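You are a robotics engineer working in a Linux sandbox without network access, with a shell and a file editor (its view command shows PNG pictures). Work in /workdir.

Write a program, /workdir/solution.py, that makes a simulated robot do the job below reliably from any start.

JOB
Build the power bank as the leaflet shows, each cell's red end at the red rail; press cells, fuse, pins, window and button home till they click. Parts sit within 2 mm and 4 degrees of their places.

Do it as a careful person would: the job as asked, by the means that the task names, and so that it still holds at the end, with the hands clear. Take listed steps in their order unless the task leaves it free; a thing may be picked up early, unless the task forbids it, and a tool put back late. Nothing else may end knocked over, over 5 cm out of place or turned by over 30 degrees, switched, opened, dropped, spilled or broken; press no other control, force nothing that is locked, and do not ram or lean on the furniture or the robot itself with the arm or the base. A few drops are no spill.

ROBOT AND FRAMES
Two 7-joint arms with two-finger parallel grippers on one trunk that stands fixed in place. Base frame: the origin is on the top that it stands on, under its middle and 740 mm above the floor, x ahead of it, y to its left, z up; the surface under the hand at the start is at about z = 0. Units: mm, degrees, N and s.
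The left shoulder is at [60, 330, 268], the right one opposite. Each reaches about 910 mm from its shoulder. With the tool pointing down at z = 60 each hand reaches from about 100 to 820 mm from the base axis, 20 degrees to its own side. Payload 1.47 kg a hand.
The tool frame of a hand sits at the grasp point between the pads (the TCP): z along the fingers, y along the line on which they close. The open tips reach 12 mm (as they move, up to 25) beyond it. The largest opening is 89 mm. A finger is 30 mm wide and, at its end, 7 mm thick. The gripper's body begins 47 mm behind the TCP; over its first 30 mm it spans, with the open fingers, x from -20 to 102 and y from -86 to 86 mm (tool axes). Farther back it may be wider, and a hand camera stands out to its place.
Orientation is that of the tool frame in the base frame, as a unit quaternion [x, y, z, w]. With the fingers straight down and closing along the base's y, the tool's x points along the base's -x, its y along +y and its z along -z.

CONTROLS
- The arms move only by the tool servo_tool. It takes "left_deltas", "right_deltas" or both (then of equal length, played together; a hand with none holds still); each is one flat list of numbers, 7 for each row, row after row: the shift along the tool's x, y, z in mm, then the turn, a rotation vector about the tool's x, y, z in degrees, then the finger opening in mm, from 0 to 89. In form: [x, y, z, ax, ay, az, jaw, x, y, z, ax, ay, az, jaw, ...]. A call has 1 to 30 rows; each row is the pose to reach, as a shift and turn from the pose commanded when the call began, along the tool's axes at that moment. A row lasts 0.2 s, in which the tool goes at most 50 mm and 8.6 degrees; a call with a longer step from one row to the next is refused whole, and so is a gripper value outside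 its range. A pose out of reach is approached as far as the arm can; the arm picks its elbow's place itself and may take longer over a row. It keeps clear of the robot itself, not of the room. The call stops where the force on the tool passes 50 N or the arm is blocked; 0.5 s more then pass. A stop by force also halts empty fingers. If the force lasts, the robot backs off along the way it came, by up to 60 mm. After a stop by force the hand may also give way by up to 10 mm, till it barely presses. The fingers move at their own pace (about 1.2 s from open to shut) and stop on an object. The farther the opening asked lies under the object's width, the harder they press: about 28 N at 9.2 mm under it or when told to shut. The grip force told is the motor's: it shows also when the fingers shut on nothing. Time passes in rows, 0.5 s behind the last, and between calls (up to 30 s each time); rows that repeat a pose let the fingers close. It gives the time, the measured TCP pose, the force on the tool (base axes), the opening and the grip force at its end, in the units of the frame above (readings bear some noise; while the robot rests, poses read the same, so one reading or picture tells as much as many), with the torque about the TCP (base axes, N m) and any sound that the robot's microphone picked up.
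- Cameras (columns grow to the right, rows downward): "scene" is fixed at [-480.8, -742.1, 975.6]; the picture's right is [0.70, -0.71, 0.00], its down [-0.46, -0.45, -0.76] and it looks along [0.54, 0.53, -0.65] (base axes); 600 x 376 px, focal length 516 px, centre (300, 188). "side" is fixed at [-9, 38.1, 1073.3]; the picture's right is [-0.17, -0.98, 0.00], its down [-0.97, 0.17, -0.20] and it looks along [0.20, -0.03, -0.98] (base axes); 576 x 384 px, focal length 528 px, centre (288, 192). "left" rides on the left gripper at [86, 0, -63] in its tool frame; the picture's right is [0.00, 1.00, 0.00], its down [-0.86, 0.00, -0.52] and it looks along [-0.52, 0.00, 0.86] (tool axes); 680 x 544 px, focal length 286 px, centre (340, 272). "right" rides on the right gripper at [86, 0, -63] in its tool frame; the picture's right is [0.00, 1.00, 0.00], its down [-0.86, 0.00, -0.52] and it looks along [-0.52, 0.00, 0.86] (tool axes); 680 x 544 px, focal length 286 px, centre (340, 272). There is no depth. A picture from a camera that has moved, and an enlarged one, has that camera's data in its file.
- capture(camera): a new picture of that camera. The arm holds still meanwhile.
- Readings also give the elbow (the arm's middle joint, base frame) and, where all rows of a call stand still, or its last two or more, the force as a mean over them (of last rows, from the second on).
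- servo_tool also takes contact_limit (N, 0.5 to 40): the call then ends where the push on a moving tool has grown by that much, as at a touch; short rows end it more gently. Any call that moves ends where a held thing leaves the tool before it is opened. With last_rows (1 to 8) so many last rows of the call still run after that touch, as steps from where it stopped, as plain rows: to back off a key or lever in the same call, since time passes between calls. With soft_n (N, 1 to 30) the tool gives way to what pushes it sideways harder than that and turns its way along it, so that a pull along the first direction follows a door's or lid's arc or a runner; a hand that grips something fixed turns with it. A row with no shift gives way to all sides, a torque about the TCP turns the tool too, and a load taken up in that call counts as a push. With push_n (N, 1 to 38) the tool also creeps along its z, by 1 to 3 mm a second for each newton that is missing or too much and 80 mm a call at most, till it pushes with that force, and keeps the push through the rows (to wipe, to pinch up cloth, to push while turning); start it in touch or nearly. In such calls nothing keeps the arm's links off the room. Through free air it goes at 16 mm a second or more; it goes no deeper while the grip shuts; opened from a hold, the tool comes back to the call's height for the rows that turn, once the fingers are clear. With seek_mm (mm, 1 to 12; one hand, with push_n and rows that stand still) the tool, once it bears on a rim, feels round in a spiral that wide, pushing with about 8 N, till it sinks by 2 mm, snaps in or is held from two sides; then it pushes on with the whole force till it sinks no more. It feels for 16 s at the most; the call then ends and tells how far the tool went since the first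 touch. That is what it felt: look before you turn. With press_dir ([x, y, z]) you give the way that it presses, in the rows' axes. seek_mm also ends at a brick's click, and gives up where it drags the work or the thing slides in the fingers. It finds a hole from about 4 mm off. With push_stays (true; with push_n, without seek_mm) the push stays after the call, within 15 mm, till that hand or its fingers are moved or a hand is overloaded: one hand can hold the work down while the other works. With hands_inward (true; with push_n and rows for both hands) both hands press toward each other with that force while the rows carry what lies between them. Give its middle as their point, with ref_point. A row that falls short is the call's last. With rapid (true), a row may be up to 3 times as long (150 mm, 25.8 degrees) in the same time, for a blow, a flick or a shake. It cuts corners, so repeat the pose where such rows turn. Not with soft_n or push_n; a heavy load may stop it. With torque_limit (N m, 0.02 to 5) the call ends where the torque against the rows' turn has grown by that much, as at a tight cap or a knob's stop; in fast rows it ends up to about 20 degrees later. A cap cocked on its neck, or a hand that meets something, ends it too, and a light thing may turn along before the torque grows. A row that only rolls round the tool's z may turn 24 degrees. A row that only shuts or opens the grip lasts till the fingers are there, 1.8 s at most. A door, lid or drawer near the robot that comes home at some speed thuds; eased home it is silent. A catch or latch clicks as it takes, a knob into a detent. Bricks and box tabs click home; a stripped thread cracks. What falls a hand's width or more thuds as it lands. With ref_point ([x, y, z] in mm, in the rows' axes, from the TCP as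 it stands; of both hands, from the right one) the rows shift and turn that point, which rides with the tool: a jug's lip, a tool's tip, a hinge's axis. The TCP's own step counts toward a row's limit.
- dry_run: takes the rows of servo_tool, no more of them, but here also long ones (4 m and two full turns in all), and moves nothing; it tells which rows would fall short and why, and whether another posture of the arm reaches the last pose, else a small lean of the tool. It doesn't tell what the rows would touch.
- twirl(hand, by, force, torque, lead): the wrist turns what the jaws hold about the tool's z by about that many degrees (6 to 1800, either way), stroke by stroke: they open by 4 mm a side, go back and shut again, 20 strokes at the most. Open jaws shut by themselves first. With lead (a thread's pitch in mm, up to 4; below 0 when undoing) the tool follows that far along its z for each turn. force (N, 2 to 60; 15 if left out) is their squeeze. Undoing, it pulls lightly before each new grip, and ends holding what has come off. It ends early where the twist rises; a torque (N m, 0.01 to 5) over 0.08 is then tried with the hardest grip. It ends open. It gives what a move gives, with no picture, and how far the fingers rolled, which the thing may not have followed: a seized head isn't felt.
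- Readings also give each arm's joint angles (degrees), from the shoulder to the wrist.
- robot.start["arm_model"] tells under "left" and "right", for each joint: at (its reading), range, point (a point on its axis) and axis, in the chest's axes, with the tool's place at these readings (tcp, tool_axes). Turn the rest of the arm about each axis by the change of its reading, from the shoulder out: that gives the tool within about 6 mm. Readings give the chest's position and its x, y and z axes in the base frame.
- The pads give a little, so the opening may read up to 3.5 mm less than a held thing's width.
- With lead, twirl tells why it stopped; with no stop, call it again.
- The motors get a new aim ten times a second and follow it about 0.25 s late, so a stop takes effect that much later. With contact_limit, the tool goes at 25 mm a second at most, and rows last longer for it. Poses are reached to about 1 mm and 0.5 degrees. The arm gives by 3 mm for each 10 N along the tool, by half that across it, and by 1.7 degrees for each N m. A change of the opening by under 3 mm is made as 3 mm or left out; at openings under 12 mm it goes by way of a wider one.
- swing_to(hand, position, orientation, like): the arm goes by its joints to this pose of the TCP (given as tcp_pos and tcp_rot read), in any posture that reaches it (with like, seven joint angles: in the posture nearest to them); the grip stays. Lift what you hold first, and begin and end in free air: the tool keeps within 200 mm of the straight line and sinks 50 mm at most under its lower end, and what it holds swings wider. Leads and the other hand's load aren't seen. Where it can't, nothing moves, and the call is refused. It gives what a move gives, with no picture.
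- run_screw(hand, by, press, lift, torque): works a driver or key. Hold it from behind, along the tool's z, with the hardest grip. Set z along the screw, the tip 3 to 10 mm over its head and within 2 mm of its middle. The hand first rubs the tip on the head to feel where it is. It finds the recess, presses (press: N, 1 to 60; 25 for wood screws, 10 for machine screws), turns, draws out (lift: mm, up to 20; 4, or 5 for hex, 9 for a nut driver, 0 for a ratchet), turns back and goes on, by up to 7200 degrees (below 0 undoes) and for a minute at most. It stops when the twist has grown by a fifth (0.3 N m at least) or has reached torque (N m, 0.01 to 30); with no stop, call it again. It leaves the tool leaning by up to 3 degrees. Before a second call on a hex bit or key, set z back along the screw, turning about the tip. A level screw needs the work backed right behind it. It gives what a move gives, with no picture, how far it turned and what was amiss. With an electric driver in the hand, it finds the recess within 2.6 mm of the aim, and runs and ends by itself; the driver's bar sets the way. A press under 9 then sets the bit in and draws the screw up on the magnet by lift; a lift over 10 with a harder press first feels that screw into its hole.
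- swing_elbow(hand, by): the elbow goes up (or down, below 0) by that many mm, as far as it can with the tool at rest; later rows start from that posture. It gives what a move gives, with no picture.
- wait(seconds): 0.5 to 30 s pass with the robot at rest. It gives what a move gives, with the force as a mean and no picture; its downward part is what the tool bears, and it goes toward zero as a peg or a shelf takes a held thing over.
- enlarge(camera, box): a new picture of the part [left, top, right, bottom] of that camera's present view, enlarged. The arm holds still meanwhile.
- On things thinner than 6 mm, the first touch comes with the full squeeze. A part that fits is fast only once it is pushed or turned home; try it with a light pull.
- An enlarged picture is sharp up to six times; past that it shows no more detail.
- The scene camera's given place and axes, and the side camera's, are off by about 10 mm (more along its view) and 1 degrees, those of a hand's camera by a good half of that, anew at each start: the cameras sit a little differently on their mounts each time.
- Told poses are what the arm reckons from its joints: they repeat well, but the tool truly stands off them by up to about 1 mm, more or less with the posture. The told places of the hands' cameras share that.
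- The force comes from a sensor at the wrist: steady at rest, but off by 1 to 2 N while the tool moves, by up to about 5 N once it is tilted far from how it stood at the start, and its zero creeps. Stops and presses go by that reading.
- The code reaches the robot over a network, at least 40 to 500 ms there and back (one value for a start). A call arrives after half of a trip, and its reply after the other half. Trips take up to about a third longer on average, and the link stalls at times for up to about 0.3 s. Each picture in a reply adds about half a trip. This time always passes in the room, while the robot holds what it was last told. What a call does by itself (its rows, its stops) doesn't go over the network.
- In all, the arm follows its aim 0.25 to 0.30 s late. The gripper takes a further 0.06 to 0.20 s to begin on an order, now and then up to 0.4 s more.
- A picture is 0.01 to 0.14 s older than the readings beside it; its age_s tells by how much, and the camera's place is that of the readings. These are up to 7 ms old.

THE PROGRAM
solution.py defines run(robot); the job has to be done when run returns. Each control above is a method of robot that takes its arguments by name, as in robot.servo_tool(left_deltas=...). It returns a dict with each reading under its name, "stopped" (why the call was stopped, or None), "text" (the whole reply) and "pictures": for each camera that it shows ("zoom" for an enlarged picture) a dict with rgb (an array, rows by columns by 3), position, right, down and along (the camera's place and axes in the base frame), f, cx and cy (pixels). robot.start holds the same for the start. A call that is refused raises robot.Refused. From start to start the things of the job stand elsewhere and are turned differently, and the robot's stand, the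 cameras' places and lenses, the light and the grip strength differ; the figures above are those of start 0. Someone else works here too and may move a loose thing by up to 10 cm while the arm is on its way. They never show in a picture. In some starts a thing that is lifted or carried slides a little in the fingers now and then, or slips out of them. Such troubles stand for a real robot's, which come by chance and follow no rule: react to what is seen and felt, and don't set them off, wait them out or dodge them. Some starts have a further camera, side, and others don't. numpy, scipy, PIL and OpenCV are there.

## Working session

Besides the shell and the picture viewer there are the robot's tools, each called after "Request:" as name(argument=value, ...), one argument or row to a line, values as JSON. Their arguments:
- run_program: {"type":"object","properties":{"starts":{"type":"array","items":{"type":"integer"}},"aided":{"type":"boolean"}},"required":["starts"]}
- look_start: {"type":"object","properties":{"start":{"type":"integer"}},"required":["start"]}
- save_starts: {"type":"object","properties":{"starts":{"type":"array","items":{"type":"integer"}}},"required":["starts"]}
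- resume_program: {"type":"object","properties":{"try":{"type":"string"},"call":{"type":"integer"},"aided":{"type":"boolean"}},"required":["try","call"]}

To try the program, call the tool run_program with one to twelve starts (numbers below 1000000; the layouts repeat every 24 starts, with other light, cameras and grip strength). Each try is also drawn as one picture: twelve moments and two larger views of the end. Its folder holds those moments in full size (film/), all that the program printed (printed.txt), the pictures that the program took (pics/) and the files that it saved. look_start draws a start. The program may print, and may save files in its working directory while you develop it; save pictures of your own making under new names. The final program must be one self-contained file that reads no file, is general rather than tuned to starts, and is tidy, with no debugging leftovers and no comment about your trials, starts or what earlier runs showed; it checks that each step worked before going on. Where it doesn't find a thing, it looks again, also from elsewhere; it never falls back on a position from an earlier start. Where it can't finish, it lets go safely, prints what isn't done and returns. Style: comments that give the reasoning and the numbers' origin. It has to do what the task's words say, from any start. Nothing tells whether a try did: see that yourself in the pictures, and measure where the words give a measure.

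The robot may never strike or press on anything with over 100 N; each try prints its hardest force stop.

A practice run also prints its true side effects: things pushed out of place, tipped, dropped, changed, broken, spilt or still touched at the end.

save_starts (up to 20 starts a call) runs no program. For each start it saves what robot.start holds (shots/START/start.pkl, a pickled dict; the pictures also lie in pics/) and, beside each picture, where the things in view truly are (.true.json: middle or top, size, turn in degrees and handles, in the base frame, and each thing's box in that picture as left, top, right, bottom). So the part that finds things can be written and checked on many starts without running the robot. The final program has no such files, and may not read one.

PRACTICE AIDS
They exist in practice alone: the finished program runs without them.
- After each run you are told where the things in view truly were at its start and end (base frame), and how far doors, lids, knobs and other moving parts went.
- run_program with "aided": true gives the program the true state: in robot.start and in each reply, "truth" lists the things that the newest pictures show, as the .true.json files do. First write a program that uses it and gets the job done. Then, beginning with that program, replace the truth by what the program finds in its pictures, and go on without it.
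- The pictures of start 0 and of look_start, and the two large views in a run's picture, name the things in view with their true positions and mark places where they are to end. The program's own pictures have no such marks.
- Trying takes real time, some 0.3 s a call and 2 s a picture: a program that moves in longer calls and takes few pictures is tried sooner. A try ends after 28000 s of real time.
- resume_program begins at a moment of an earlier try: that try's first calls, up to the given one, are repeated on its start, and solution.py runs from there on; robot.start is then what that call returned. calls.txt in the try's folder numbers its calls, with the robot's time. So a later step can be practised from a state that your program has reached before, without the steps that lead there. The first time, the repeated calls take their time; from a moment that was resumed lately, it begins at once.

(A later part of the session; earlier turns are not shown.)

```bash
cd /workdir; cat dev/shapes.py dev/grip.py
```

```text
#IMPORTS
from arm import *
#END

# The things' shapes in mm, measured in close pictures. Each frame is the case's once the part is at its place: x towards
# the fuse holder, y towards the red rail, z up.
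SIDES = (-1, 1)
BAYS = -72.05 + 22.2 * np.arange(6)
CORNERS = [(96.5 * a, 28.0 * b) for a in SIDES for b in SIDES]


def mark(x, y, z, colour, weight=1.0):
    """A patch or an opening in a level face."""
    return box(x, y, (z, z + 0.04), colour, weight=weight)


def hole(radius, at, z, colour='edge', weight=1.0):
    return rod(radius, (z, z + 0.04), colour, at=at, weight=weight)


CASE = ([box((-86, 86), (-41, 41), (0, 3)), box((-84.6, 51.5), (33.2, 37.6), (3, 18), 'red', bevel=0.5),
         box((-84.6, 51.5), (-37.6, -33.2), (3, 18), bevel=0.5), box((81.4, 84.6), (-36, 36), (3, 14), bevel=0.5),
         box((52, 54.2), (-35.5, 35.8), (3, 9)), box((55, 81), (2.7, 13.3), (3, 10.9)),
         box((55, 81), (2.7, 13.3), (10.9, 11), 'white', corner=1), mark((60.5, 75.5), (7.07, 8.93), 11, 'edge')]
        + [box((54.2, 81.4), y, (3, 9)) for y in ((-35.5, -33.5), (-0.2, 1.8), (13.9, 15.9), (33.8, 35.8))]
        + [box((86 * a, 104 * a), (-41, 41), (0, 12), 'grey', bevel=0.3, corner=3) for a in SIDES]
        + [box((-86, 86), (38 * a, 41 * a), (0, 12), 'grey', bevel=0.3, weight=0.3) for a in SIDES]
        + [hole(2.87, at, 12, 'black') for at in CORNERS]
        + [box((x - 1.5, x + 1.5), (-33.2, 33.2), (3, 12), bevel=0.4) for x in np.r_[BAYS - 11.1, BAYS[-1] + 11.1]]
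        + [box((x - 1.4, x + 1.4), (y - 1.4, y + 1.4), (12, 25)) for x in (-83.15, 50.05) for y in (-27.9, -12.1, 12.1, 27.9)]
        + [mark((x - a, x + a), (y - b, y + b), 3, 'white') for x in BAYS
           for y, a, b in ((21.85, 5.93, 1.33), (21.85, 1.33, 5.93), (-18.5, 3.28, 1.55))])
LID = ([box((-87.9, 87.9), (-41, 41), (0, 18), 'grey', bevel=0.5, corner=3),
        box((-47.6, 7.6), (-6.5, 6.5), (17, 27.3), 'edge', bevel=0.8, corner=1.5),
        mark((60, 75.9), (-25.75, -9.8), 18, 'edge', 2), hole(3.2, (67.9, 18.05), 18, weight=2)]
       + [box((84 * a, 104 * a), (-41, 41), (0, 3.5), 'grey', bevel=0.3, corner=3) for a in SIDES]
       + [hole(3.3, at, 3.5) for at in CORNERS])
BOARD = ([box((-13, 13), (-16, 16), (0, 8.9), 'pcb', bevel=0.3), box((-9, 9), (-8, 6), (8, 15), 'black', bevel=0.2),
          box((-12, -4), (8, 15.8), (8, 15.1), 'grey', bevel=0.7)]
         + [box((0.75 * a, 12.2 * a), (-15.9, -8.1), (8, 15), 'metal', bevel=0.15) for a in SIDES])
TORCH = [box((-13, 13), (-8, 7), (0, 15), 'edge', bevel=0.9), box((-9.5, 9.5), (6, 8), (2, 14.8), 'edge', bevel=0.6, weight=0.5),
         box((-9, 9), (3, 7.8), (14.7, 15.05), 'yellow', weight=2)]
FUSE = ([box((-9.4, 9.4), (-2.6, 2.6), (0, 12.15), 'yellow', bevel=0.55)]
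        + [box((2.1 * a, 7.1 * a), (-0.3, 0.3), (-6.35, 0.5), 'edge', weight=1.5) for a in SIDES])
CELL = [rod(9, (-32.2, 22.2), 'green', (0.7, 0)), rod(9, (22.2, 32.2), 'red', (0, 0.7), weight=1.5)]
PAD = [box((-67, 67), (-6, 6), (0, 4.9)), box((-66.8, 66.8), (-5.8, 5.8), (4.9, 5), 'white', longest=30)]    # its flanks lie in the shade
PIN = [rod(6.8, (0, 13.05), 'orange', (0, 1.3)), rod(2.5, (-12, 1), 'orange', (1, 0), weight=1.5)]
WINDOW = [box((-11.9, 11.9), (-11.9, 11.9), (0, 6.3), 'metal', bevel=0.7), mark((-8.9, 8.9), (-8.9, 8.9), 6.5, 'glass', 2),
          box((-7.6, 7.6), (-7.6, 7.6), (-3, 0.5))]
BUTTON = [rod(7.4, (0, 7.9), 'red', (0, 1)), rod(2.95, (-5, 1), 'red', (1.1, 0), weight=1.5), hole(6.4, (0, 0), 7.9, weight=0.5)]


def tray(a, b):
    """A tray with these half sides: its floor is 4 mm high, its rim 9."""
    return ([box((-a, a), (-b, b), (0, 4), corner=6)]
            + [box((s * (a - 3), s * a), (5 - b, b - 5), (0, 9), 'edge', weight=0.3) for s in SIDES]
            + [box((5 - a, a - 5), (s * (b - 3), s * b), (0, 9), 'edge', weight=0.3) for s in SIDES])


def stand(x, y, a, b, top):
    """A white stand on a tray; only its top is bright enough to go by."""
    return [box((x - a, x + a), (y - b, y + b), (4, top - 0.1)), box((x - a, x + a), (y - b, y + b), (top - 0.1, top), 'white', corner=min(a, b) / 4)]


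PARTS_TRAY = tray(115, 125) + sum([stand(-71.5, -45 + 45 * k, 10, 10, 16) for k in range(4)]
                                  + [stand(-71.5, -90, 13, 13, 9), stand(-19.5, -90, 12, 12, 9), stand(-19.5, -35, 12, 12, 12)]
                                  + [stand(55.5 + 22 * a, -89 + 36 * k + 9 * b, 4, 1.5, 9) for k in range(6) for a in SIDES for b in SIDES], [])
LID_TRAY = tray(113, 112) + sum([stand(x, 40 * a, 12, 3, 11) for x in (-75, -30) for a in SIDES], [])
ARM_FEET = [([rod(66, (0, 14)), rod(52, (0, 90))], shift(*foot)) for foot in FEET] + [([rod(60, (0, 90))], np.eye(4))]    # and the mast's
WALL = [([box((0, 600), (SIDE_WALL_Y - 16, 600), (0, 600))], np.eye(4))]           # with the margin that the arms keep


def slope(z, front, depth, colour=None):
    """A piece of the leaflet, which is 420 mm wide and leans back from its foot at x = 0."""
    return Solid([(front + LEAFLET_LEAN * h + d, y, h) for h in z for d in (0, depth) for y in (-210, 210)], colour)


LEAFLET_FOOT = [slope((0, 60), 0, 1, 'white'), slope((50, 90), -2, 1)]           # the second hides the first one's upper edge
LEAFLET = [slope((0, 160), -3, 30)]                                  # its place is known to about 3 mm


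def tongue(half, y, z, corner):
    """A black plate whose two corners at the far end are rounded."""
    rim = [(half - corner + corner * np.cos(a), z[1] - corner + corner * np.sin(a)) for a in np.linspace(0, np.pi / 2, 4)]
    return Solid(np.array([(s * x, v, w) for x, w in [*rim, (half, z[0])] for s in SIDES for v in y]), 'black')


@functools.lru_cache(None)
def fingers(gap):
    """The fingers at this opening, in the tool frame: pad, plate, rib and the linkage behind them."""
    tip, half = tip_reach(gap), gap / 2 + 0.15
    return [solid for a in SIDES for solid in (
        tongue(14.7, (a * half, a * (half + 3)), (tip - 37.5, tip - 1.2), 2.9),
        tongue(16, (a * (half + 2), a * (half + 6.9)), (tip - 39.8, tip), 3.8),
        tongue(7.8, (a * (half + 6), a * (half + 13.9)), (tip - 45, tip - 7.9), 5.5),
        box((-17, 19), (a * (half + 2), a * (half + 24)), (tip - 75, tip - 37)))]
#IMPORTS
from find import *
#END

# A grip is the box between the two pads in the part's frame, the axis along which they close, and a cost.
Grip = namedtuple('Grip', 'x y z axis cost')
# homes: where the part goes in the case. The heights count from there: at entry it first meets the case, under sunk it
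# is surely on its way in, and from drop it may be let go. force: how hard it is pushed while it is held.
# top: the height of the face on which it is pressed till it clicks; None if it is only laid in.
Fitting = namedtuple('Fitting', 'grips homes entry sunk drop force top')
FITTINGS = {
    'case': Fitting([Grip((-20, 20), (-41, 41), (0, 12), 1, 0)], [], 0, 0, 0, 0, None),
    'board': Fitting([Grip((-12, 12), (-16, 16), (3, 14.5), 1, 0), Grip((-13, 13), (-15, 15), (0, 8.5), 0, 0)],
                     [shift(67.9, -16.85, 3)], 11, 5.2, 3.5, 3, None),
    'torch': Fitting([Grip((-9, 9), (-8, 8), (2, 14.5), 1, 0), Grip((-13, 13), (-7, 6), (0.5, 14.5), 0, 2)],
                     [shift(67.9, 24.9, 3)], 11, 5.2, 3.5, 3, None),
    'fuse': Fitting([Grip((-9, 9), (-2.6, 2.6), (0, 12.1), 1, 0), Grip((-9.4, 9.4), (-2.6, 2.6), (0, 12.1), 0, 0)],
                    [shift(68, 8, 11)], 6.5, 4.5, 3, 15, 12.15),
    'cell': Fitting([Grip((-8.5, 8.5), (-4, 4), (-32.5, 32.5), 2, 0), Grip((0, 0), (-9, 9), (-14, 14), 1, 0)],
                    [frame(EX, EY, (x, 0, 12)) for x in BAYS], 15, 11, 13, 0, 9),
    'pad': Fitting([Grip((-14, 14), (-6, 6), (0, 5), 1, 0)], [shift(-16.55, 20 * a, 21) for a in SIDES], 4, 2.5, 1.5, 0, None),
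    'lid': Fitting([Grip((-30, 7), (-6.5, 6.5), (18, 27), 1, 0)], [shift(0, 0, 12)], 13, 1.5, 0, 4, None),
    'pin': Fitting([Grip((0, 0), (-6.8, 6.8), (0, 12.5), 1, 0), Grip((0, 0), (-2.5, 2.5), (-11.5, 0), 1, 2),
                    Grip((-2, 2), (-1, 1), (-12, 13.05), 2, 8)], [shift(x, y, 15.5) for x, y in CORNERS], 12, 7, 4, 11, 13.05),
    'window': Fitting([Grip((-11, 11), (-11.9, 11.9), (0, 6), 1, 0), Grip((-11.9, 11.9), (-11, 11), (0, 6), 0, 0)],
                      [shift(68, -17.8, 30)], 3, 2, 0, 19, 6.3),
    'button': Fitting([Grip((0, 0), (-7.4, 7.4), (0, 7.5), 1, 0), Grip((0, 0), (-2.95, 2.95), (-5, 0), 1, 2),
                       Grip((-2, 2), (-1, 1), (-5, 7.9), 2, 8)], [shift(67.9, 18.05, 30)], 5, 3.3, 1, 11, 7.9)}
ASIDE = [0] + [a * x for x in (3, 6, 7.5, 9, 10.5, 12, 13.2, 14.3, 15.5, 17, 20) for a in SIDES]     # from the pads' middle

# Grasps that differ only by a shift of the part between the pads: its poses in the tool frame, and their costs.
Grasps = namedtuple('Grasps', 'width local costs')
# Those grasps with the part at one pose: the tool's poses, their costs, and for a home the heights of letting go.
Way = namedtuple('Way', 'grasps tools costs drops home', defaults=(None, None))


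def opening(width):
    """How wide the fingers stand round a part: 3 mm clear on each side, and not under the 12 mm that they reach directly."""
    return max(width + 6.0, 12.5) if width else 0.0


@functools.lru_cache(None)
def hand_points(width):
    """Points on the outside of the room that the hand takes up as it closes on that width. They are 4 mm apart, so
    that nothing slips between them."""
    def rim(half, corner, end, back):
        points = [(half - corner + corner * np.cos(a), end - corner + corner * np.sin(a)) for a in (0, np.pi / 4, np.pi / 2)]
        points += [(half, z) for z in np.arange(end - corner - 4, end - back, -4)] + [(x, end) for x in np.arange(1.7, half - corner - 1, 3.5)]
        return [(a * x, z) for x, z in points for a in SIDES]

    tip, shut, wide = tip_reach(width), width / 2, opening(width) / 2
    layers = [(rim(14.7, 2.9, tip - 1.2, 12), [shut + 0.3]), (rim(16, 3.8, tip, 36), np.linspace(shut + 2, wide + 7, 3)),
              (rim(7.8, 5.5, tip - 7.9, 24), [wide + 10.5, wide + 14]), (rim(19, 2, tip - 37, 4), [wide + 12, wide + 24]),
              ([(x, -47) for x in range(-20, 103, 15)], [0, 25]), ([(x, -47) for x in (-20, 0, 20)], [wide + 30, wide + 42]),
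              ([(-42, -80), (-59, -100), (-45, -130), (110, -65)], [0, 15]), ([(-25, -280), (25, -280)], [25])]
    return np.array([(x, a * y, z) for outline, ys in layers for x, z in outline for y in ys for a in SIDES])


def tightness(gap):
    """The cost of passing something by this gap. Places are known to half a mm, so 3 mm are plenty."""
    return np.where(gap > 0.45, 2 * np.maximum(3 - gap, 0) ** 2, np.inf)


def crowding(tools, width, things):
    """What speaks against the hand closing at each of these poses, among these things on the table."""
    points = hand_points(width) @ tools[:, :3, :3].transpose(0, 2, 1) + tools[:, None, :3, 3]
    feet = np.min([foot_room(tools @ shift(z=-back), opening(width)) for back in (0, 30, 60)], axis=0)     # on its way down too
    cost = tightness(points[..., 2].min(axis=1)) + np.where(feet > 0.5, 0.3 * np.maximum(12 - feet, 0) ** 2, np.inf)
    ok = np.isfinite(cost)
    if ok.any():
        cost[ok] += tightness(gaps(points[ok], things, 3)).sum(axis=0)
    return cost


@functools.lru_cache(None)
def all_grasps(part):
    """The grasps that a part offers: for each grip the approaches all round, 15 degrees apart, the camera on either side."""
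    found = []
    for grip in FITTINGS[part.name].grips:
        bounds, across = np.array(grip[:3], float), np.eye(3)[grip.axis]
        width, middle = np.ptp(bounds[grip.axis]), bounds.mean(axis=1)
        bounds[grip.axis] = middle[grip.axis]
        face = np.unique(np.stack(np.meshgrid(*[np.linspace(a, b, 9) for a, b in bounds]), axis=-1).reshape(-1, 3), axis=0)
        wider = [([s], np.eye(4)) for s in part.solids if np.abs((s.points - middle) @ across).max() > width / 2 + 1]
        tip = tip_reach(width)
        rolls = range(0, 360, 15) if part.period else [0] if grip.axis == 2 else range(0, 181, 15)
        for roll, side in [(roll, side) for roll in rolls for side in SIDES]:
            z = turn(across, roll) @ (EX if grip.axis == 2 else -EZ)
            R = np.array([np.cross(side * across, z), side * across, z]).round(6)
            first = ((face - middle) @ z).min()
            local = np.array([pose(R, (x, 0, tip - 1.2 - bite - first) - R @ middle)
                              for x in ASIDE for bite in (2.3, 3.1, 4, 5, 6.5, 8, 10, 12)])
            x, _, z = np.moveaxis(face @ R.T + local[:, None, :3, 3], 2, 0)
            inside = np.minimum.reduce([14.7 - np.abs(x), tip - 1.2 - z, (11.8 + tip - np.abs(x) - z) / np.sqrt(2)])     # the pad's outline
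            bite, covered = inside.max(axis=1), inside > 0
            centre = (x * covered).sum(axis=1) / np.maximum(covered.sum(axis=1), 1)
            lever = np.abs(centre - (R @ part.middle)[0] - local[:, 0, 3])
            costs = grip.cost + np.where(bite > 1.6, 2 * np.maximum(5 - bite, 0) ** 2, np.inf) + 0.15 * np.abs(centre) + 0.2 * lever + 4 * (1 - covered.mean(axis=1))
            costs += 0.3 * tightness(gaps((hand_points(width) - local[:, None, :3, 3]) @ R, wider, 3)).sum(axis=0)
            ok = np.isfinite(costs)
            if ok.any():
                found.append(Grasps(width, local[ok], costs[ok]))
    return found


def way(grasps, T, things, steepest=50):
    """The grasps on a part at pose T; None if the hand has no room or leans by more than steepest degrees."""
    R = T[:3, :3] @ grasps.local[0, :3, :3].T
    lean, roll = np.degrees(np.arccos(np.clip(-R[2, 2], -1, 1))), np.degrees(np.arcsin(min(abs(R[2, 1]), 1)))
    if lean > steepest or roll > 35:
        return None
    tools = T @ np.linalg.inv(grasps.local)
    costs = grasps.costs + (lean / 15) ** 2 + (roll / 8) ** 2 + crowding(tools, grasps.width, things)
    return Way(grasps, tools, costs) if np.isfinite(costs).any() else None


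def pickings(part, choice, things):
    """The ways to take up a part where it lies, by these grasps. A round part is the same at any turn about its axis."""
    poses = [part.T]
    if not part.period:
        level = frame(EZ if abs(part.T[2, 2]) < 0.95 else EX, part.T[:3, 2], part.T[:3, 3])
        poses = [level @ spin(EZ, a) for a in range(0, 360, 15)]
    return [w for grasps in choice for T in poses if (w := way(grasps, T, things))]


def settings(grasps, base, seat, drop, things, steepest):
    """The way to set a part down at base @ seat by these grasps, each let go as low as the fingers allow, or None."""
    drops, costs = np.linspace(drop, 0, int(np.ceil(drop / 2)) + 1), []
    for height in drops:
        found = way(grasps._replace(costs=0 * grasps.costs), base @ shift(z=height) @ seat, things, steepest)
        if found is None:
            break
        costs.append(found.costs + 1.5 * height)
    if costs:
        return Way(grasps, base @ seat @ np.linalg.inv(grasps.local), np.min(costs, axis=0), drops[np.argmin(costs, axis=0)], seat)
    return None


def placings(part, choice, case, homes, things):
    """The ways to set a part into these homes of the case by these grasps."""
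    return [w for grasps in choice for home in homes for angle in range(0, 360, part.period or 30)
            if (w := settings(grasps, case, home @ spin(EZ, angle), FITTINGS[part.name].drop, things, 47))]


def heights(grasps):
    """How low and how high the finger plates reach along the part's z axis, for each grasp."""
    tip = tip_reach(grasps.width)
    z = (np.array([(x, 0, h) for x in (-16, 16) for h in (tip, tip - 40)]) - grasps.local[:, None, :3, 3]) @ grasps.local[0, :3, 2]
    return z.min(axis=1), z.max(axis=1)


def upright(grasps):
    """Whether these grasps come straight down the part's z axis."""
    return grasps.local[0, 2, 2] < -0.999


def gives(part, grasps):
    """Whether a hand with these grasps leaves the top of a small part to the other: it comes from below, or from the
    side with its camera below."""
    x, _, z = grasps.local[0, :3, 2]
    return part.radius < 25 and (x < -0.985 or z > 0.985)


def sharing(giving, taking):
    """What speaks against each pair of two hands' grasps on one part; the second hand takes it from above."""
    return tightness(heights(taking)[0] - heights(giving)[1][:, None] - 0.2)


def run_to(tool, height=CLUTTER_TOP + 12):
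    """The tool's poses for coming down along its axis, from above everything on the table."""
    back = max((height + 8 - apply(tool, (0, 0, 25))[2]) / -tool[2, 2], 20)
    return [tool @ shift(z=-back), tool]


LEANS = np.array([down(yaw, tilt) @ turn(EX, roll) for yaw in range(0, 360, 30) for tilt, roll in
                  ((0, 0), (20, 0), (-20, 0), (42, 0), (-42, 0), (0, 20), (0, -20), (20, 25), (20, -25), (-20, 25), (-20, -25))])


def touching(part, tools, direction):
    """These poses of the shut hand, each brought in along that direction till it touches the part, and how far short
    of the given pose that is; inf if it passes by."""
    skin, tips, short = apply(part.T, part.skin), hand_points(0), np.full(len(tools), 40.0)
    for _ in range(12):
        R, p = tools[:, :3, :3], tools[:, None, :3, 3] - short[:, None, None] * direction
        gap = np.minimum(gaps((skin - p) @ R, [(fingers(0.0), np.eye(4))], 15).min(axis=0),
                         gaps(tips @ R.transpose(0, 2, 1) + p, [(part.solids, part.T)], 15).min(axis=0))
        short -= gap
    return np.array([shift(*-s * direction) @ T for s, T in zip(short, tools)]), np.where(gap < 0.5, short, np.inf)


def pressings(part):
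    """Poses in which the shut finger tips rest on top of a part, with either end or their middle, and their costs.
    A round part would rather roll than come along."""
    spots = apply(part.T, part.solids[0].middle) + lattice(6, 3, [50])
    spots[:, 2] -= [depth_to([(part.solids, part.T)], spot, -EZ[None])[0] for spot in spots]
    top = spots[spots[:, 2] > spots[:, 2].max() - 1].mean(axis=0)
    tools, short = touching(part, np.array([pose(R, top - R @ (x, 0, tip_reach(0))) for R in LEANS for x in (-11, 0, 11)]), -EZ)
    return tools, 2 * np.abs(short) + (5 if part.period else 25)


def pushings(part, ahead):
    """Poses in which the shut fingers stand 3 mm behind a part, low beside it or just under its middle, and their costs."""
    tips, floor = np.vstack([s.points for s in fingers(0.0)]), apply(part.T, part.points)[:, 2].min()
    tools, costs, across = [], [], np.cross(EZ, ahead)
    for R in LEANS:
        spots, askew = tips @ R.T, 1 - abs(R[:, 1] @ ahead)          # broadside is best, and then need not be centred
        low = spots[spots[:, 2] < spots[:, 2].min() + 4]
        foot = np.r_[low[:, :2].mean(axis=0), low[:, 2].min()]
        for z, aside in [(z, aside) for z in (floor + 1.5, part.place[2] - 1) for aside in (0, -7, 7)[:3 if askew < 0.3 else 1]]:
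            tools.append(pose(R, (*part.place[:2], z) + aside * across - foot))
            costs.append(8 * askew + abs(aside) + z - floor)
    tools, short = touching(part, np.array(tools), ahead)
    return shift(*-3 * ahead) @ tools, np.where(np.isfinite(short), costs, np.inf)


def spheres_round(part):
    """Spheres that cover a held part, in the tool frame."""
    low, high = part.points.min(axis=0), part.points.max(axis=0)
    counts = np.ceil((high - low) / 42).astype(int)
    size = (high - low) / counts
    return [(apply(part.local, low + size * np.add(k, 0.5)), np.linalg.norm(size) / 2) for k in np.ndindex(*counts)]
```

```bash
cd /workdir; cat dev/vis.py; cat dev/util.py dev/drive.py dev/mk.py dev/scene.py
```

```text
#IMPORTS
from kin import *
#END
from scipy.spatial import ConvexHull


class Solid:
    """A convex piece of a thing, with its colour. Only pieces with a colour lend their outline to a fit. An edge
    counts by its length, up to longest mm."""

    def __init__(self, points, colour=None, weight=1.0, longest=np.inf):
        hull = ConvexHull(points)
        self.points, self.colour, self.weight, self.longest = hull.points[hull.vertices], colour, weight, longest
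        _, first, face = np.unique(np.round(hull.equations, 4) + 0.0, axis=0, return_index=True, return_inverse=True)
        self.planes, face = hull.equations[first], face.ravel()
        edges = [(*np.delete(hull.simplices[i], k), face[i], face[j]) for i, around in enumerate(hull.neighbors)
                 for k, j in enumerate(around) if face[i] < face[j]]
        edges = np.array(edges)
        self.ends, self.sides = hull.points[edges[:, :2]], edges[:, 2:]
        self.low, self.high = self.points.min(axis=0), self.points.max(axis=0)
        self.middle = (self.low + self.high) / 2
        self.radius = np.linalg.norm(self.points - self.middle, axis=1).max()

    def outline(self, eye, spacing):
        """Points on the outline as seen from the eye, and the edges' directions there."""
        facing = self.planes[:, :3] @ eye + self.planes[:, 3] > 0
        ends = self.ends[facing[self.sides[:, 0]] != facing[self.sides[:, 1]]]
        way = ends[:, 1] - ends[:, 0]
        if not len(way):
            return np.empty((2, 0, 3))
        length = np.linalg.norm(way, axis=1)
        n, share = int(np.clip(length.sum() / spacing, 12, 160)), np.minimum(length, self.longest)
        reach = np.cumsum(share)
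        at = (np.arange(n) + 0.5) * reach[-1] / n
        k = np.searchsorted(reach, at)
        return ends[k, 1] - way[k] * ((reach[k] - at) / share[k])[:, None], unit(way[k])

    def placed(self, T, weight=1.0):
        return Solid(apply(T, self.points), self.colour, self.weight * weight, self.longest)

    def entry(self, eye, rays):
        """How far along each ray (in its lengths) it enters this piece; inf where it passes by."""
        rate = rays @ self.planes[:, :3].T
        at = -(self.planes[:, :3] @ eye + self.planes[:, 3]) / np.where(np.abs(rate) < 1e-9, 1e-9, rate)
        enter, leave = np.where(rate < -1e-9, at, 0).max(axis=1), np.where(rate >= -1e-9, at, np.inf).min(axis=1)
        return np.where(enter < leave, enter, np.inf)


def gaps(points, things, most):
    """For sets of points (sets, points, 3): how near each set comes to each piece of these (solids, pose) that any
    comes nearer than most. Below 0 is inside."""
    found = [np.full(len(points), float(most))]
    low, high = points.min(axis=0), points.max(axis=0)
    centres, spread = (low + high) / 2, np.linalg.norm(high - low, axis=1, keepdims=True) / 2
    for solids, T in things:
        local = apply(inv(T), centres)[:, None]
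        outside = np.maximum(np.maximum([s.low for s in solids] - local, local - [s.high for s in solids]), 0)
        near = np.linalg.norm(outside, axis=2) < spread + 1.5 * most
        for k in np.nonzero(near.any(axis=0))[0]:
            planes = (solids[k].planes @ inv(T)).astype(np.float32)
            these = points[:, near[:, k]].astype(np.float32).reshape(-1, 3)
            gap = (planes[:, :3] @ these.T + planes[:, 3:]).max(axis=0).reshape(len(points), -1).min(axis=1)
            found.append(np.minimum(gap, most))
    return np.array(found)


def box(x, y, z, colour=None, bevel=0.0, corner=0.0, weight=1.0, longest=np.inf):
    """A box between these bounds; bevel cuts all its edges, corner rounds the upright ones."""
    middle, half = np.mean([x, y, z], axis=1), np.abs(np.diff([x, y, z])[:, 0]) / 2
    signs = np.array([(a, b, c) for a in (-1, 1) for b in (-1, 1) for c in (-1, 1)])
    if corner:
        cuts = [(corner - (corner - b) * np.cos(a), corner - (corner - b) * np.sin(a), bevel - b)
                for a in np.linspace(0, np.pi / 2, 4) for b in {0.0, bevel}]
    else:
        cuts = bevel * (1 - np.eye(3))
    return Solid(np.vstack([middle + signs * (half - cut) for cut in cuts]), colour, weight, longest)


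def rod(radius, z, colour=None, bevels=(0, 0), at=(0, 0), weight=1.0):
    """An upright cylinder, with these bevels at its foot and its top."""
    a = np.arange(24) * np.pi / 12
    ring = np.column_stack([np.cos(a), np.sin(a)]) * 1.004          # the polygon's mean radius is then the circle's
    levels = {(radius - bevels[0], z[0]), (radius, z[0] + bevels[0]), (radius, z[1] - bevels[1]), (radius - bevels[1], z[1])}
    return Solid(np.vstack([np.column_stack([at + r * ring, np.full(24, h)]) for r, h in levels]), colour, weight)


def band(value, low, high, soft):
    return np.clip(np.minimum(value - low, high - value) / soft + 0.5, 0, 1)


# Hue (degrees), saturation and brightness of each colour; the bounds lie midway between the things' own colours.
COLOURS = {'red': ((-20, 13), (0.5, 2), (0.1, 2)), 'orange': ((14, 32), (0.52, 2), (0.12, 2)),
           'yellow': ((34, 64), (0.5, 2), (0.2, 2)), 'green': ((138, 175), (0.46, 2), (0.12, 2)),
           'pcb': ((95, 165), (0.33, 2), (0.06, 0.5)), 'blue': ((188, 228), (0.16, 2), (0.22, 2)),
           'white': ((-99, 400), (-1, 0.27), (0.36, 2)), 'grey': ((-99, 400), (-1, 0.22), (-1, 0.52)),
           'black': ((-99, 400), (-1, 2), (-1, 0.24)), 'metal': ((-99, 400), (-1, 0.25), (0.25, 2)),
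           'glass': ((-99, 400), (-1, 2), (-1, 0.31))}


class Picture:
    """A picture with the true pose of its camera (x right, y down, z along the view) and what hides things in it."""

    def __init__(self, shot, camera, screens=()):
        self.rgb = shot['rgb']
        self.f, self.centre = shot['f'], np.array([shot['cx'], shot['cy']]) - 0.5     # pixel (0, 0) has its middle at 0.5
        self.T, self.screens = camera, list(screens)
        self.size = np.array(self.rgb.shape[1::-1])
        # the square root evens out the edges in the shade and those in the light; whole numbers save memory
        self.smooth = cv2.GaussianBlur((np.sqrt(np.arange(256) / 255 + 0.01) * 65000).astype(np.uint16)[self.rgb], (0, 0), 0.7)
        self.maps = {}

    def like(self, colour):
        """How like that colour each pixel is, from 0 to 255."""
        if colour not in self.maps:
            planes = cv2.split(cv2.cvtColor(cv2.GaussianBlur(self.rgb, (0, 0), 0.6), cv2.COLOR_RGB2HSV_FULL))
            level = np.arange(256) / 256
            scales = ((level * 360 + 30) % 360 - 30, level, level)
            like = np.full(self.rgb.shape[:2], 255, np.uint8) if colour != 'white' else 255 - self.like('blue')    # trays in the glare
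            for plane, scale, bounds, soft in zip(planes, scales, COLOURS[colour], (5, 0.1, 0.1)):
                like = cv2.multiply(like, cv2.LUT(plane, (255 * band(scale, *bounds, soft)).astype(np.uint8)), scale=1 / 255)
            self.maps[colour] = like
        return self.maps[colour]

    @property
    def eye(self):
        return self.T[:3, 3]

    def project(self, points):
        c = apply(inv(self.T), points)
        return self.centre + self.f * c[..., :2] / np.maximum(c[..., 2:], 1.0)

    def rays(self, pixels):
        d = (np.asarray(pixels, float) - self.centre) / self.f
        return np.concatenate([d, np.ones(d.shape[:-1] + (1,))], axis=-1) @ self.T[:3, :3].T

    def on_level(self, pixels, z):
        d = self.rays(pixels)
        return self.eye + d * ((z - self.eye[2]) / np.minimum(d[..., 2], -1e-6))[..., None]

    def inside(self, pixels, margin=0.0):
        return np.all((pixels >= margin) & (pixels <= self.size - 1 - margin), axis=-1)

    def scale(self, point):
        """Pixels for a mm at this point."""
        return self.f / max(apply(inv(self.T), point)[2], 1.0)


def sample(image, pixels):
    """The image's values at these pixels, from 0 to 1."""
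    values = cv2.remap(image, pixels.astype(np.float32), None, cv2.INTER_LINEAR, borderMode=cv2.BORDER_REPLICATE)
    return values * np.float32(1 / np.iinfo(image.dtype).max)


def depth_to(things, eye, rays):
    """How far along each ray the nearest of these (solids, pose) lies."""
    t, ways = np.full(len(rays), np.inf), unit(rays)
    for solids, T in things:
        local_eye, local = apply(inv(T), eye), rays @ T[:3, :3]
        offsets = apply(T, [s.middle for s in solids]) - eye
        misses = (offsets ** 2).sum(axis=1)[:, None] - (offsets @ ways.T) ** 2
        near = misses < np.array([[s.radius ** 2] for s in solids])
        for k in np.nonzero(near.any(axis=1))[0]:
            t[near[k]] = np.minimum(t[near[k]], solids[k].entry(local_eye, local[near[k]]))
    return t


def visible_outline(pic, solids, T, spacing, screens=()):
    """The outline points of a thing at pose T that the picture can show: their places, pixels, outward normals, pieces."""
    eye = apply(inv(T), pic.eye)
    found = [(*s.outline(eye, spacing), k) for k, s in enumerate(solids) if s.colour]
    points, along = (np.vstack([f[i] for f in found]) for i in (0, 1))
    piece = np.concatenate([np.full(len(f[0]), f[2]) for f in found])
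    outward = unit(np.cross(along, points - eye))
    outward *= np.sign(np.einsum('ij,ij->i', outward, points - np.array([s.middle for s in solids])[piece]))[:, None]
    world = apply(T, points)
    pixels = pic.project(world)
    normals = pic.project(apply(T, points + 0.1 * along)) - pixels
    normals = unit(normals[:, ::-1] * (1, -1))
    normals *= np.sign(np.einsum('ij,ij->i', normals, pic.project(apply(T, points + 0.1 * outward)) - pixels))[:, None]
    seen = pic.inside(pixels, 3)
    # a ray that passes just outside the outline must get that far; other things must leave room to both sides
    rays = apply(T, points + 0.15 * outward)[seen] - pic.eye
    reach = 1 - 0.6 / np.linalg.norm(rays, axis=1)
    clear = depth_to([(solids, T)], pic.eye, rays) > reach
    others = [*pic.screens, *screens]
    if others:
        rays = np.vstack([apply(T, points + side * outward)[seen] for side in (-0.7, 0.7)]) - pic.eye
        clear &= (depth_to(others, pic.eye, rays) > 1 - 1.5 / np.linalg.norm(rays, axis=1)).reshape(2, -1).all(axis=0)
    seen[seen] = clear
    return world[seen], pixels[seen], normals[seen], piece[seen]


def find_edges(pic, pixels, normals, reach, inner=None):
    """The best edge along each normal within reach pixels: its offset and its strength.
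    inner(pixels) tells how like the piece's own colour the picture is there."""
    n = int(np.ceil(reach)) + 3
    t = np.arange(-n, n + 1.0)
    line = pixels[:, None] + t[None, :, None] * normals[:, None]
    sideways = normals[:, None, ::-1] * (1, -1)
    profile = sum(sample(pic.smooth, line + k * sideways) for k in (-1.2, 0, 1.2)) / 3
    step = np.zeros(line.shape[:2])
    step[:, 1:-1] = np.linalg.norm(profile[:, 2:] - profile[:, :-2], axis=2)
    merit = np.minimum(step, 0.12) + 0.15 * step
    if inner is not None:
        like = np.pad(inner(line), ((0, 0), (4, 4)), mode='edge')
        before = sum(like[:, k:k + len(t)] for k in (0, 1, 2)) / 3
        after = sum(like[:, k:k + len(t)] for k in (6, 7, 8)) / 3
        merit = merit * (0.1 + before) * (1.3 - after)
    merit *= np.exp(-0.5 * (t / reach) ** 2)
    merit[:, 1:-1] *= (step[:, 1:-1] >= step[:, 2:]) & (step[:, 1:-1] >= step[:, :-2])
    best = np.argmax(merit[:, 2:-2], axis=1) + 2
    rows = np.arange(len(best))
    a, b, c = (step[rows, best + k] for k in (-1, 0, 1))
    offset = t[best] + np.clip(0.5 * (a - c) / np.minimum(a - 2 * b + c, -1e-6), -0.5, 0.5)
    return offset, np.where(merit[rows, best] > 0, b, 0.0)


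def moved(T, change):
    """The pose T shifted by change[:3] and turned about its own origin by the rotation vector change[3:], in base axes."""
    return pose(Rotation.from_rotvec(change[3:]).as_matrix() @ T[:3, :3], T[:3, 3] + change[:3])


def edge_rows(pic, world, normals, origin):
    """How each outline point moves along its normal, in pixels, as the thing shifts and turns about the origin."""
    c = apply(inv(pic.T), world)
    g = np.column_stack([normals, -np.einsum('ij,ij->i', normals, c[:, :2]) / c[:, 2]]) * pic.f / c[:, 2:]
    g = g @ pic.T[:3, :3].T
    return np.hstack([g, np.cross(world - origin, g)])


def edge_terms(pic, solids, T, reach, screens=()):
    """Edges near the thing's outline (reach in mm): their rows and offsets in mm, their weights and their pieces."""
    scale = pic.scale(T[:3, 3])
    world, pixels, normals, piece = visible_outline(pic, solids, T, max(0.7, 2.5 / scale), screens)
    offset, strength = np.zeros((2, len(piece)))
    colours = np.array([s.colour or '' for s in solids])[piece]
    for colour in set(colours):
        these = colours == colour
        inner = (lambda line: sample(pic.like(colour), line)) if colour in COLOURS else None
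        offset[these], strength[these] = find_edges(pic, pixels[these], normals[these], max(reach * scale, 1.5), inner)
    weight = np.array([s.weight for s in solids])[piece] * np.clip((strength - 0.015) / 0.06, 0, 1)
    return edge_rows(pic, world, normals, T[:3, 3]) / scale, offset / scale, weight, piece


def stiffness(shifts, turns, axes=np.eye(3)):
    """The information in knowing a pose to within these mm and degrees, along these axes."""
    A = np.kron(np.eye(2), axes[:3, :3])
    return A @ np.diag(1 / np.r_[np.broadcast_to(shifts, 3), np.radians(np.broadcast_to(turns, 3))] ** 2) @ A.T


def offset_of(T, start):
    return np.r_[T[:3, 3] - start[:3, 3], Rotation.from_matrix(T[:3, :3] @ start[:3, :3].T).as_rotvec()]


VIEW_ERROR = stiffness(0.3, 0.05)                                   # how well the arm knows where its camera is


def solve_edges(terms, prior, drift, slack, tolerance):
    """One robust step for the unknowns and for each view's own error. terms: for each view its rows for the unknowns,
    its rows for its own error, offsets and weights. drift: how far the unknowns are from their prior's middle."""
    step, own = np.zeros(len(prior)), np.zeros_like(slack)
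    for width in (2 * tolerance, tolerance, tolerance):
        H, g, kept = prior.copy(), -prior @ drift, []
        for (A, B, offset, weight), before, now in zip(terms, slack, own):
            w = weight / (1 + ((offset - A @ step - B @ now) / width) ** 2) ** 2 / 0.5 ** 2     # 0.5 mm: neighbours err alike
            Aw, Bw = A.T * w, B.T * w
            spread = np.linalg.inv(Bw @ B + VIEW_ERROR)
            pull, link = Bw @ offset - VIEW_ERROR @ before, Aw @ B
            H += Aw @ A - link @ spread @ link.T
            g += Aw @ offset - link @ spread @ pull
            kept.append((spread, pull, link))
        step = np.linalg.solve(H, g)
        own = np.array([spread @ (pull - link.T @ step) for spread, pull, link in kept])
    return step, own


def fit(solids, T, pics, prior, reaches=(3, 2, 1.2, 0.8, 0.8), screens=(), middle=None):
    """The pose near T at which the thing's outline lies on edges in all the pictures, as the arm reckons it from where it
    took the last one, and the share of the outline that does."""
    middle = T if middle is None else middle
    slack = np.zeros((len(pics), 6))
    for reach in reaches:
        found = [edge_terms(pic, solids, moved(T, d), reach, screens) for pic, d in zip(pics, slack)]
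        step, own = solve_edges([(A, A, offset, w) for A, offset, w, _ in found], prior, offset_of(T, middle), slack, reach / 2)
        T, slack = moved(T, step), slack + own
    hits, count = 0.0, 1e-9
    for pic, (A, offset, w, piece), d in zip(pics, found, own):
        hits += np.sum(w * (np.abs(offset - A @ (step + d)) < 0.25 + 0.6 / pic.scale(T[:3, 3])))
        count += sum(solids[k].weight for k in piece)
    return moved(T, slack[-1]), hits / count


def lattice(radius, step, heights=(0,)):
    """Shifts on a level grid, at each of these heights."""
    line = np.arange(-int(radius / step), int(radius / step) + 1) * step
    return np.array([(x, y, z) for x in line for y in line for z in heights], float)


def agreement(pics, solids, T, shifts=np.zeros((1, 3)), blur=1.0, screens=()):
    """For each shift of the thing, how well its outline agrees with the pictures, from 0 to 1: blur mm inside it
    there should be the piece's colour, and as far outside something else."""
    total, count = np.zeros(len(shifts)), 10.0
    spacing = max(1.5 * blur, sum(s.radius for s in solids if s.colour) / 60)
    for pic in pics:
        world, _, normals, piece = visible_outline(pic, solids, T, spacing, screens)
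        colours = np.array([s.colour or '' for s in solids])[piece]
        weight = np.array([s.weight for s in solids])[piece]
        for colour in sorted(set(colours)):
            these = colours == colour
            c = (apply(inv(pic.T), world[these])[:, None] + shifts @ pic.T[:3, :3]).astype(np.float32)
            at = c[..., :2] * (np.float32(pic.f) / c[..., 2:]) + pic.centre.astype(np.float32)
            side = (normals[these, None] * max(blur * pic.scale(T[:3, 3]), 2.2)).astype(np.float32)
            value = np.clip((np.linalg.norm(sample(pic.smooth, at - side) - sample(pic.smooth, at + side), axis=2) - 0.02) / 0.08, 0, 1)
            if colour in COLOURS:
                value *= (0.2 + 0.8 * sample(pic.like(colour), at - side)) * (1 - 0.4 * sample(pic.like(colour), at + side))
            if colour == 'glass':                                   # any shadow is as dark, but has no bright frame
                value *= 0.2 + 0.8 * sample(pic.like('metal'), at + side)
            total += weight[these] @ (value * pic.inside(at))
        count += weight.sum()
    return total / count


def match(solids, poses, pics, shifts, blur=1.0, screens=()):
    """Each of the poses with the shift that suits it best, as (agreement, pose), the best first."""
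    found = []
    for T in poses:
        scores = agreement(pics, solids, T, shifts, blur, screens)
        found.append((scores.max(), shift(*shifts[scores.argmax()]) @ T))
    return sorted(found, key=lambda f: -f[0])


def uncovered(pic, things, margin=2.5):
    """1 where the picture shows none of these things and none of its own screens, else 0."""
    mask = np.ones(pic.rgb.shape[:2], np.uint8)
    for solids, T in (*things, *pic.screens):
        for solid in solids:
            points = apply(T, solid.points)
            if apply(inv(pic.T), points)[:, 2].min() > 5:
                hull = cv2.convexHull(np.clip(pic.project(points), -1e4, 1e4).round().astype(np.int32))
                cv2.fillConvexPoly(mask, hull, 0)
                cv2.polylines(mask, [hull], True, 0, int(2 * margin * pic.f / pic.eye[2]) + 1)
    return mask


TABLE_X, TABLE_Y = np.arange(20, 480, dtype=np.float32), np.arange(-480, 500, dtype=np.float32)    # where parts may be


def from_above(pic, image, z):
    """The image as a map of the table at height z, a pixel for each mm; 0 where it shows nothing."""
    lens = np.array([[pic.f, 0, pic.centre[0]], [0, pic.f, pic.centre[1]], [0, 0, 1]])
    H = lens @ pic.T[:3, :3].T @ np.column_stack([EX, EY, (TABLE_X[0], TABLE_Y[0], z) - pic.eye])
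    ahead = H[2, 0] * (TABLE_X - TABLE_X[0]) + H[2, 1] * (TABLE_Y - TABLE_Y[0])[:, None] + H[2, 2] > 0
    return ahead * cv2.warpPerspective(image, H, (len(TABLE_X), len(TABLE_Y)), flags=cv2.INTER_LINEAR | cv2.WARP_INVERSE_MAP)


def patches(pics, colour, z, known=(), thin=1):
    """The patches of a colour that the known things don't explain, as if they lay at height z: each one's middle,
    length and direction in degrees. What is thinner than thin mm is left out. The pictures are taken together, as the
    fingers hide a part of each, and then one by one, as glare bleaches colours in some."""
    votes, found = [], []
    for pic in pics:
        x, y, height = pic.eye.astype(np.float32)
        steep = 1 / (1 + ((TABLE_X - x) ** 2 + (TABLE_Y[:, None] - y) ** 2) / height ** 2) ** 3
        like = from_above(pic, pic.like(colour) * uncovered(pic, known), z)
        votes.append(steep * from_above(pic, uncovered(pic, ()), z) * (like - np.float32(115)))
    for vote in (sum(votes), *votes):
        mask = cv2.morphologyEx((vote > 0).astype(np.uint8), cv2.MORPH_OPEN, cv2.getStructuringElement(cv2.MORPH_ELLIPSE, (thin, thin)))
        for contour in cv2.findContours(mask, cv2.RETR_LIST, cv2.CHAIN_APPROX_SIMPLE)[0]:
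            if cv2.contourArea(contour, True) < 0:                  # an outer border, not that of a hole
                (x, y), size, angle = cv2.minAreaRect(contour)
                found.append((np.array([TABLE_X[0] + x, TABLE_Y[0] + y, z], float), max(size) + 1, angle + 90 * (size[1] > size[0])))
    return found
import pickle,time,builtins,os
np.set_printoptions(precision=2,suppress=True,linewidth=200)
_log=open('log.txt','w')
def print(*a,**k): builtins.print(*a,**k,file=_log,flush=True)
KNOWN=('clock','left_','right_','chest','left joints','right joints')
def brief(r,h,tag=''):
    t=[l for l in r['text'].split('\n') if not l.startswith(KNOWN)]
    print(tag,round(r['clock'],1),h,r[h+'_tcp_pos'],'F',r[h+'_force'],'gap',r[h+'_finger_gap'],r[h+'_finger_force'],t or '')
_n=[0]; TAG=['']
def keep(hand,shot,pic):
    _n[0]+=1; name=f'p{_n[0]:03d}_{hand.name[0]}_{TAG[0]}'
    d={k:v for k,v in shot.items() if k!='rgb'}; d.update(tool=pic.tool,mount=hand.mount,told=hand.told_mount,gap=hand.gap,oT=hand.other.T,ogap=hand.other.gap,hand=hand.name)
    pickle.dump(d,open(name+'.pkl','wb')); cv2.imwrite(name+'.png',shot['rgb'][...,::-1]); pic.name=name
    if resource.getrusage(0).ru_maxrss>480000: print('MEMORY',resource.getrusage(0).ru_maxrss); os._exit(3)
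import resource,signal
signal.alarm(5000); cv2.setNumThreads(1)
SWINGS=[]
def told_truth(job,part,tag):
    tr=job.rig.truth
    if not tr: return
    want={'case':'power bank case','lid':'power bank lid','pad':'cell pad','cell':'round cell','pin':'corner pin','torch':'torch module','fuse':'flat fuse','board':'socket board'}.get(part.name)
    c=[t for t in tr if t['name']==want or want is None and part.name in t['name']]
    if not c: return print('truth',tag,part.name,'none',set(t['name'] for t in tr))
    t=min(c,key=lambda t:np.linalg.norm(part.place-t['centre'])); tool=part.hand.T
    print('truth',tag,part.name,'off',tool[:3,:3].T@(t['centre']-part.place),'tilt',t['tilt'],round(np.degrees(np.arccos(np.clip(part.T[2,2],-1,1)))),'yaw',t['yaw'],round(np.degrees(np.arctan2(part.T[1,0],part.T[0,0]))),'g',(-tool[2,:3]).round(1))
RESUME = None
STOP = 99
def checkpoint(job):
    k = len(job.seats)
    hands = {h.name: dict(mount=h.mount, told_mount=h.told_mount, jaw=h.jaw, aim=h.aim, parked=h.parked) for h in job.rig.arms}
    start = {k: v for k, v in job.rig.first.items() if k != 'pictures'}
    start['pictures'] = {h: job.rig.first['pictures'][h] for h in hands}
    pickle.dump(dict(start=start, hands=hands, leaflet=(job.leaflet, job.leaflet_score), k=k, calls=job.rig.calls, seats=[(p.name, s) for p, s in job.seats.items()],
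                     things=[(t.name, t.local) for t in job.things]), open(f'ck{k}.pkl', 'wb'))
    pickle.dump(SWINGS, open('swings.pkl', 'wb'))
    print(f'==== {k} {(job.missing() + ["end"])[0]} call {job.rig.calls} clock {job.rig.reply["clock"]:.0f} real {time.time() - T0:.0f} cpu {time.process_time():.0f} rss {resource.getrusage(0).ru_maxrss // 1000}')
T0 = time.time()
class Proxy:
    def __init__(s, robot, start): s._r, s.start = robot, start
    def __getattr__(s, k): return getattr(s._r, k)
def run(robot):
    import traceback
    try:
        if RESUME:
            ck = pickle.loads(RESUME)
            job = Job(Proxy(robot, ck['start']))
            job.rig.first, job.rig.reply, job.rig.calls = ck['start'], robot.start, ck['calls']
            for h in job.rig.arms: h.__dict__.update(ck['hands'][h.name])
            job.leaflet, job.leaflet_score = ck['leaflet']
            for name, s in ck['seats']: job.seat(next(t for t in job.things if t.name == name), s)
            rest = list(job.things)
            for name, T in ck['things']: t = next(t for t in rest if t.name == name); rest.remove(t); t.put(T)
        else:
            job = Job(robot); job.rig.first = robot.start
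            job.calibrate(); job.survey()
        while job.missing() and len(job.seats) < STOP:
            checkpoint(job)
            job.fit_next()
        checkpoint(job)
        job.leave()
    except Exception:
        print(traceback.format_exc()); builtins.print(traceback.format_exc()[-200:])
# mk.py [stop] [checkpoint file]
import sys,re,pickle
out=''
for f in 'kin vis arm shapes eye find grip job util drive'.split():
    out+=re.sub(r'#IMPORTS.*?#END\n','',open(f'/workdir/dev/{f}.py').read(),flags=re.S)+'\n\n'
if len(sys.argv)>1: out=out.replace('STOP = 99','STOP = '+sys.argv[1])
if len(sys.argv)>2:
    ck=pickle.load(open(sys.argv[2],'rb')); print('resume at call',ck['calls'],'step',ck['k'])
    import numpy as np
    for p in ck['start']['pictures'].values(): p['rgb']=np.zeros((544,680,0),np.uint8)
    out=out.replace('RESUME = None','RESUME = '+repr(pickle.dumps(ck)))
open('/workdir/solution.py','w').write(out)
# scene(n): a Job on the fake robot with layout n's found things
import sys,os; sys.path.insert(0,'/workdir/dev')
from fake import *
def scene(n):
    d=f'/tmp/dry/s{n}'; os.makedirs(d,exist_ok=True); os.chdir(d)
    g={}; exec(compile(open('/workdir/solution.py').read(),'/workdir/solution.py','exec'),g)
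    s=g['Job'](Fake(n)); s.leaflet=pickle.load(open(f'/workdir/dev/found/leaf{n}.pkl','rb'))
    for t,(name,T) in zip(s.things,pickle.load(open(f'/workdir/dev/found/{n}.pkl','rb'))):
        low=apply(T,t.points)[:,2].min(); t.put(T)
        if 'tray' in name or name=='case': t.put(t.levelled(T,0)); continue
        on=np.isfinite(g['depth_to']([(x.solids,x.T) for x in s.trays],t.place+100*EZ,-EZ[None])[0])
        lv=min([l for l in t.levels if (l>0)==on] or t.levels,key=lambda l:abs(l-low))
        if name=='pad': lv=11
        F=t.levelled(T,lv)
        if angle_between(F,T)>(8 if name in('pin','button') else 12): F=shift(z=max(0,-low))@T
        t.put(F)
    for h in s.rig.arms: h.park()
    return g,s
def resumed(path,n):
    ck=pickle.load(open(path,'rb')); d=f'/tmp/dry/s{n}'; os.makedirs(d,exist_ok=True); os.chdir(d)
    g={}; exec(compile(open('/workdir/solution.py').read(),'/workdir/solution.py','exec'),g)
    s=g['Job'](Fake(n)); s.leaflet,s.leaflet_score=ck['leaflet']
    for h in s.rig.arms: h.mount,h.told_mount=ck['hands'][h.name]['mount'],ck['hands'][h.name]['told_mount']
    for name,x in ck['seats']: s.seat(next(t for t in s.things if t.name==name),x)
    rest=list(s.things)
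    for name,T in ck['things']: t=next(t for t in rest if t.name==name); rest.remove(t); t.put(T)
    for h in s.rig.arms: h.park()
    return g,s
```

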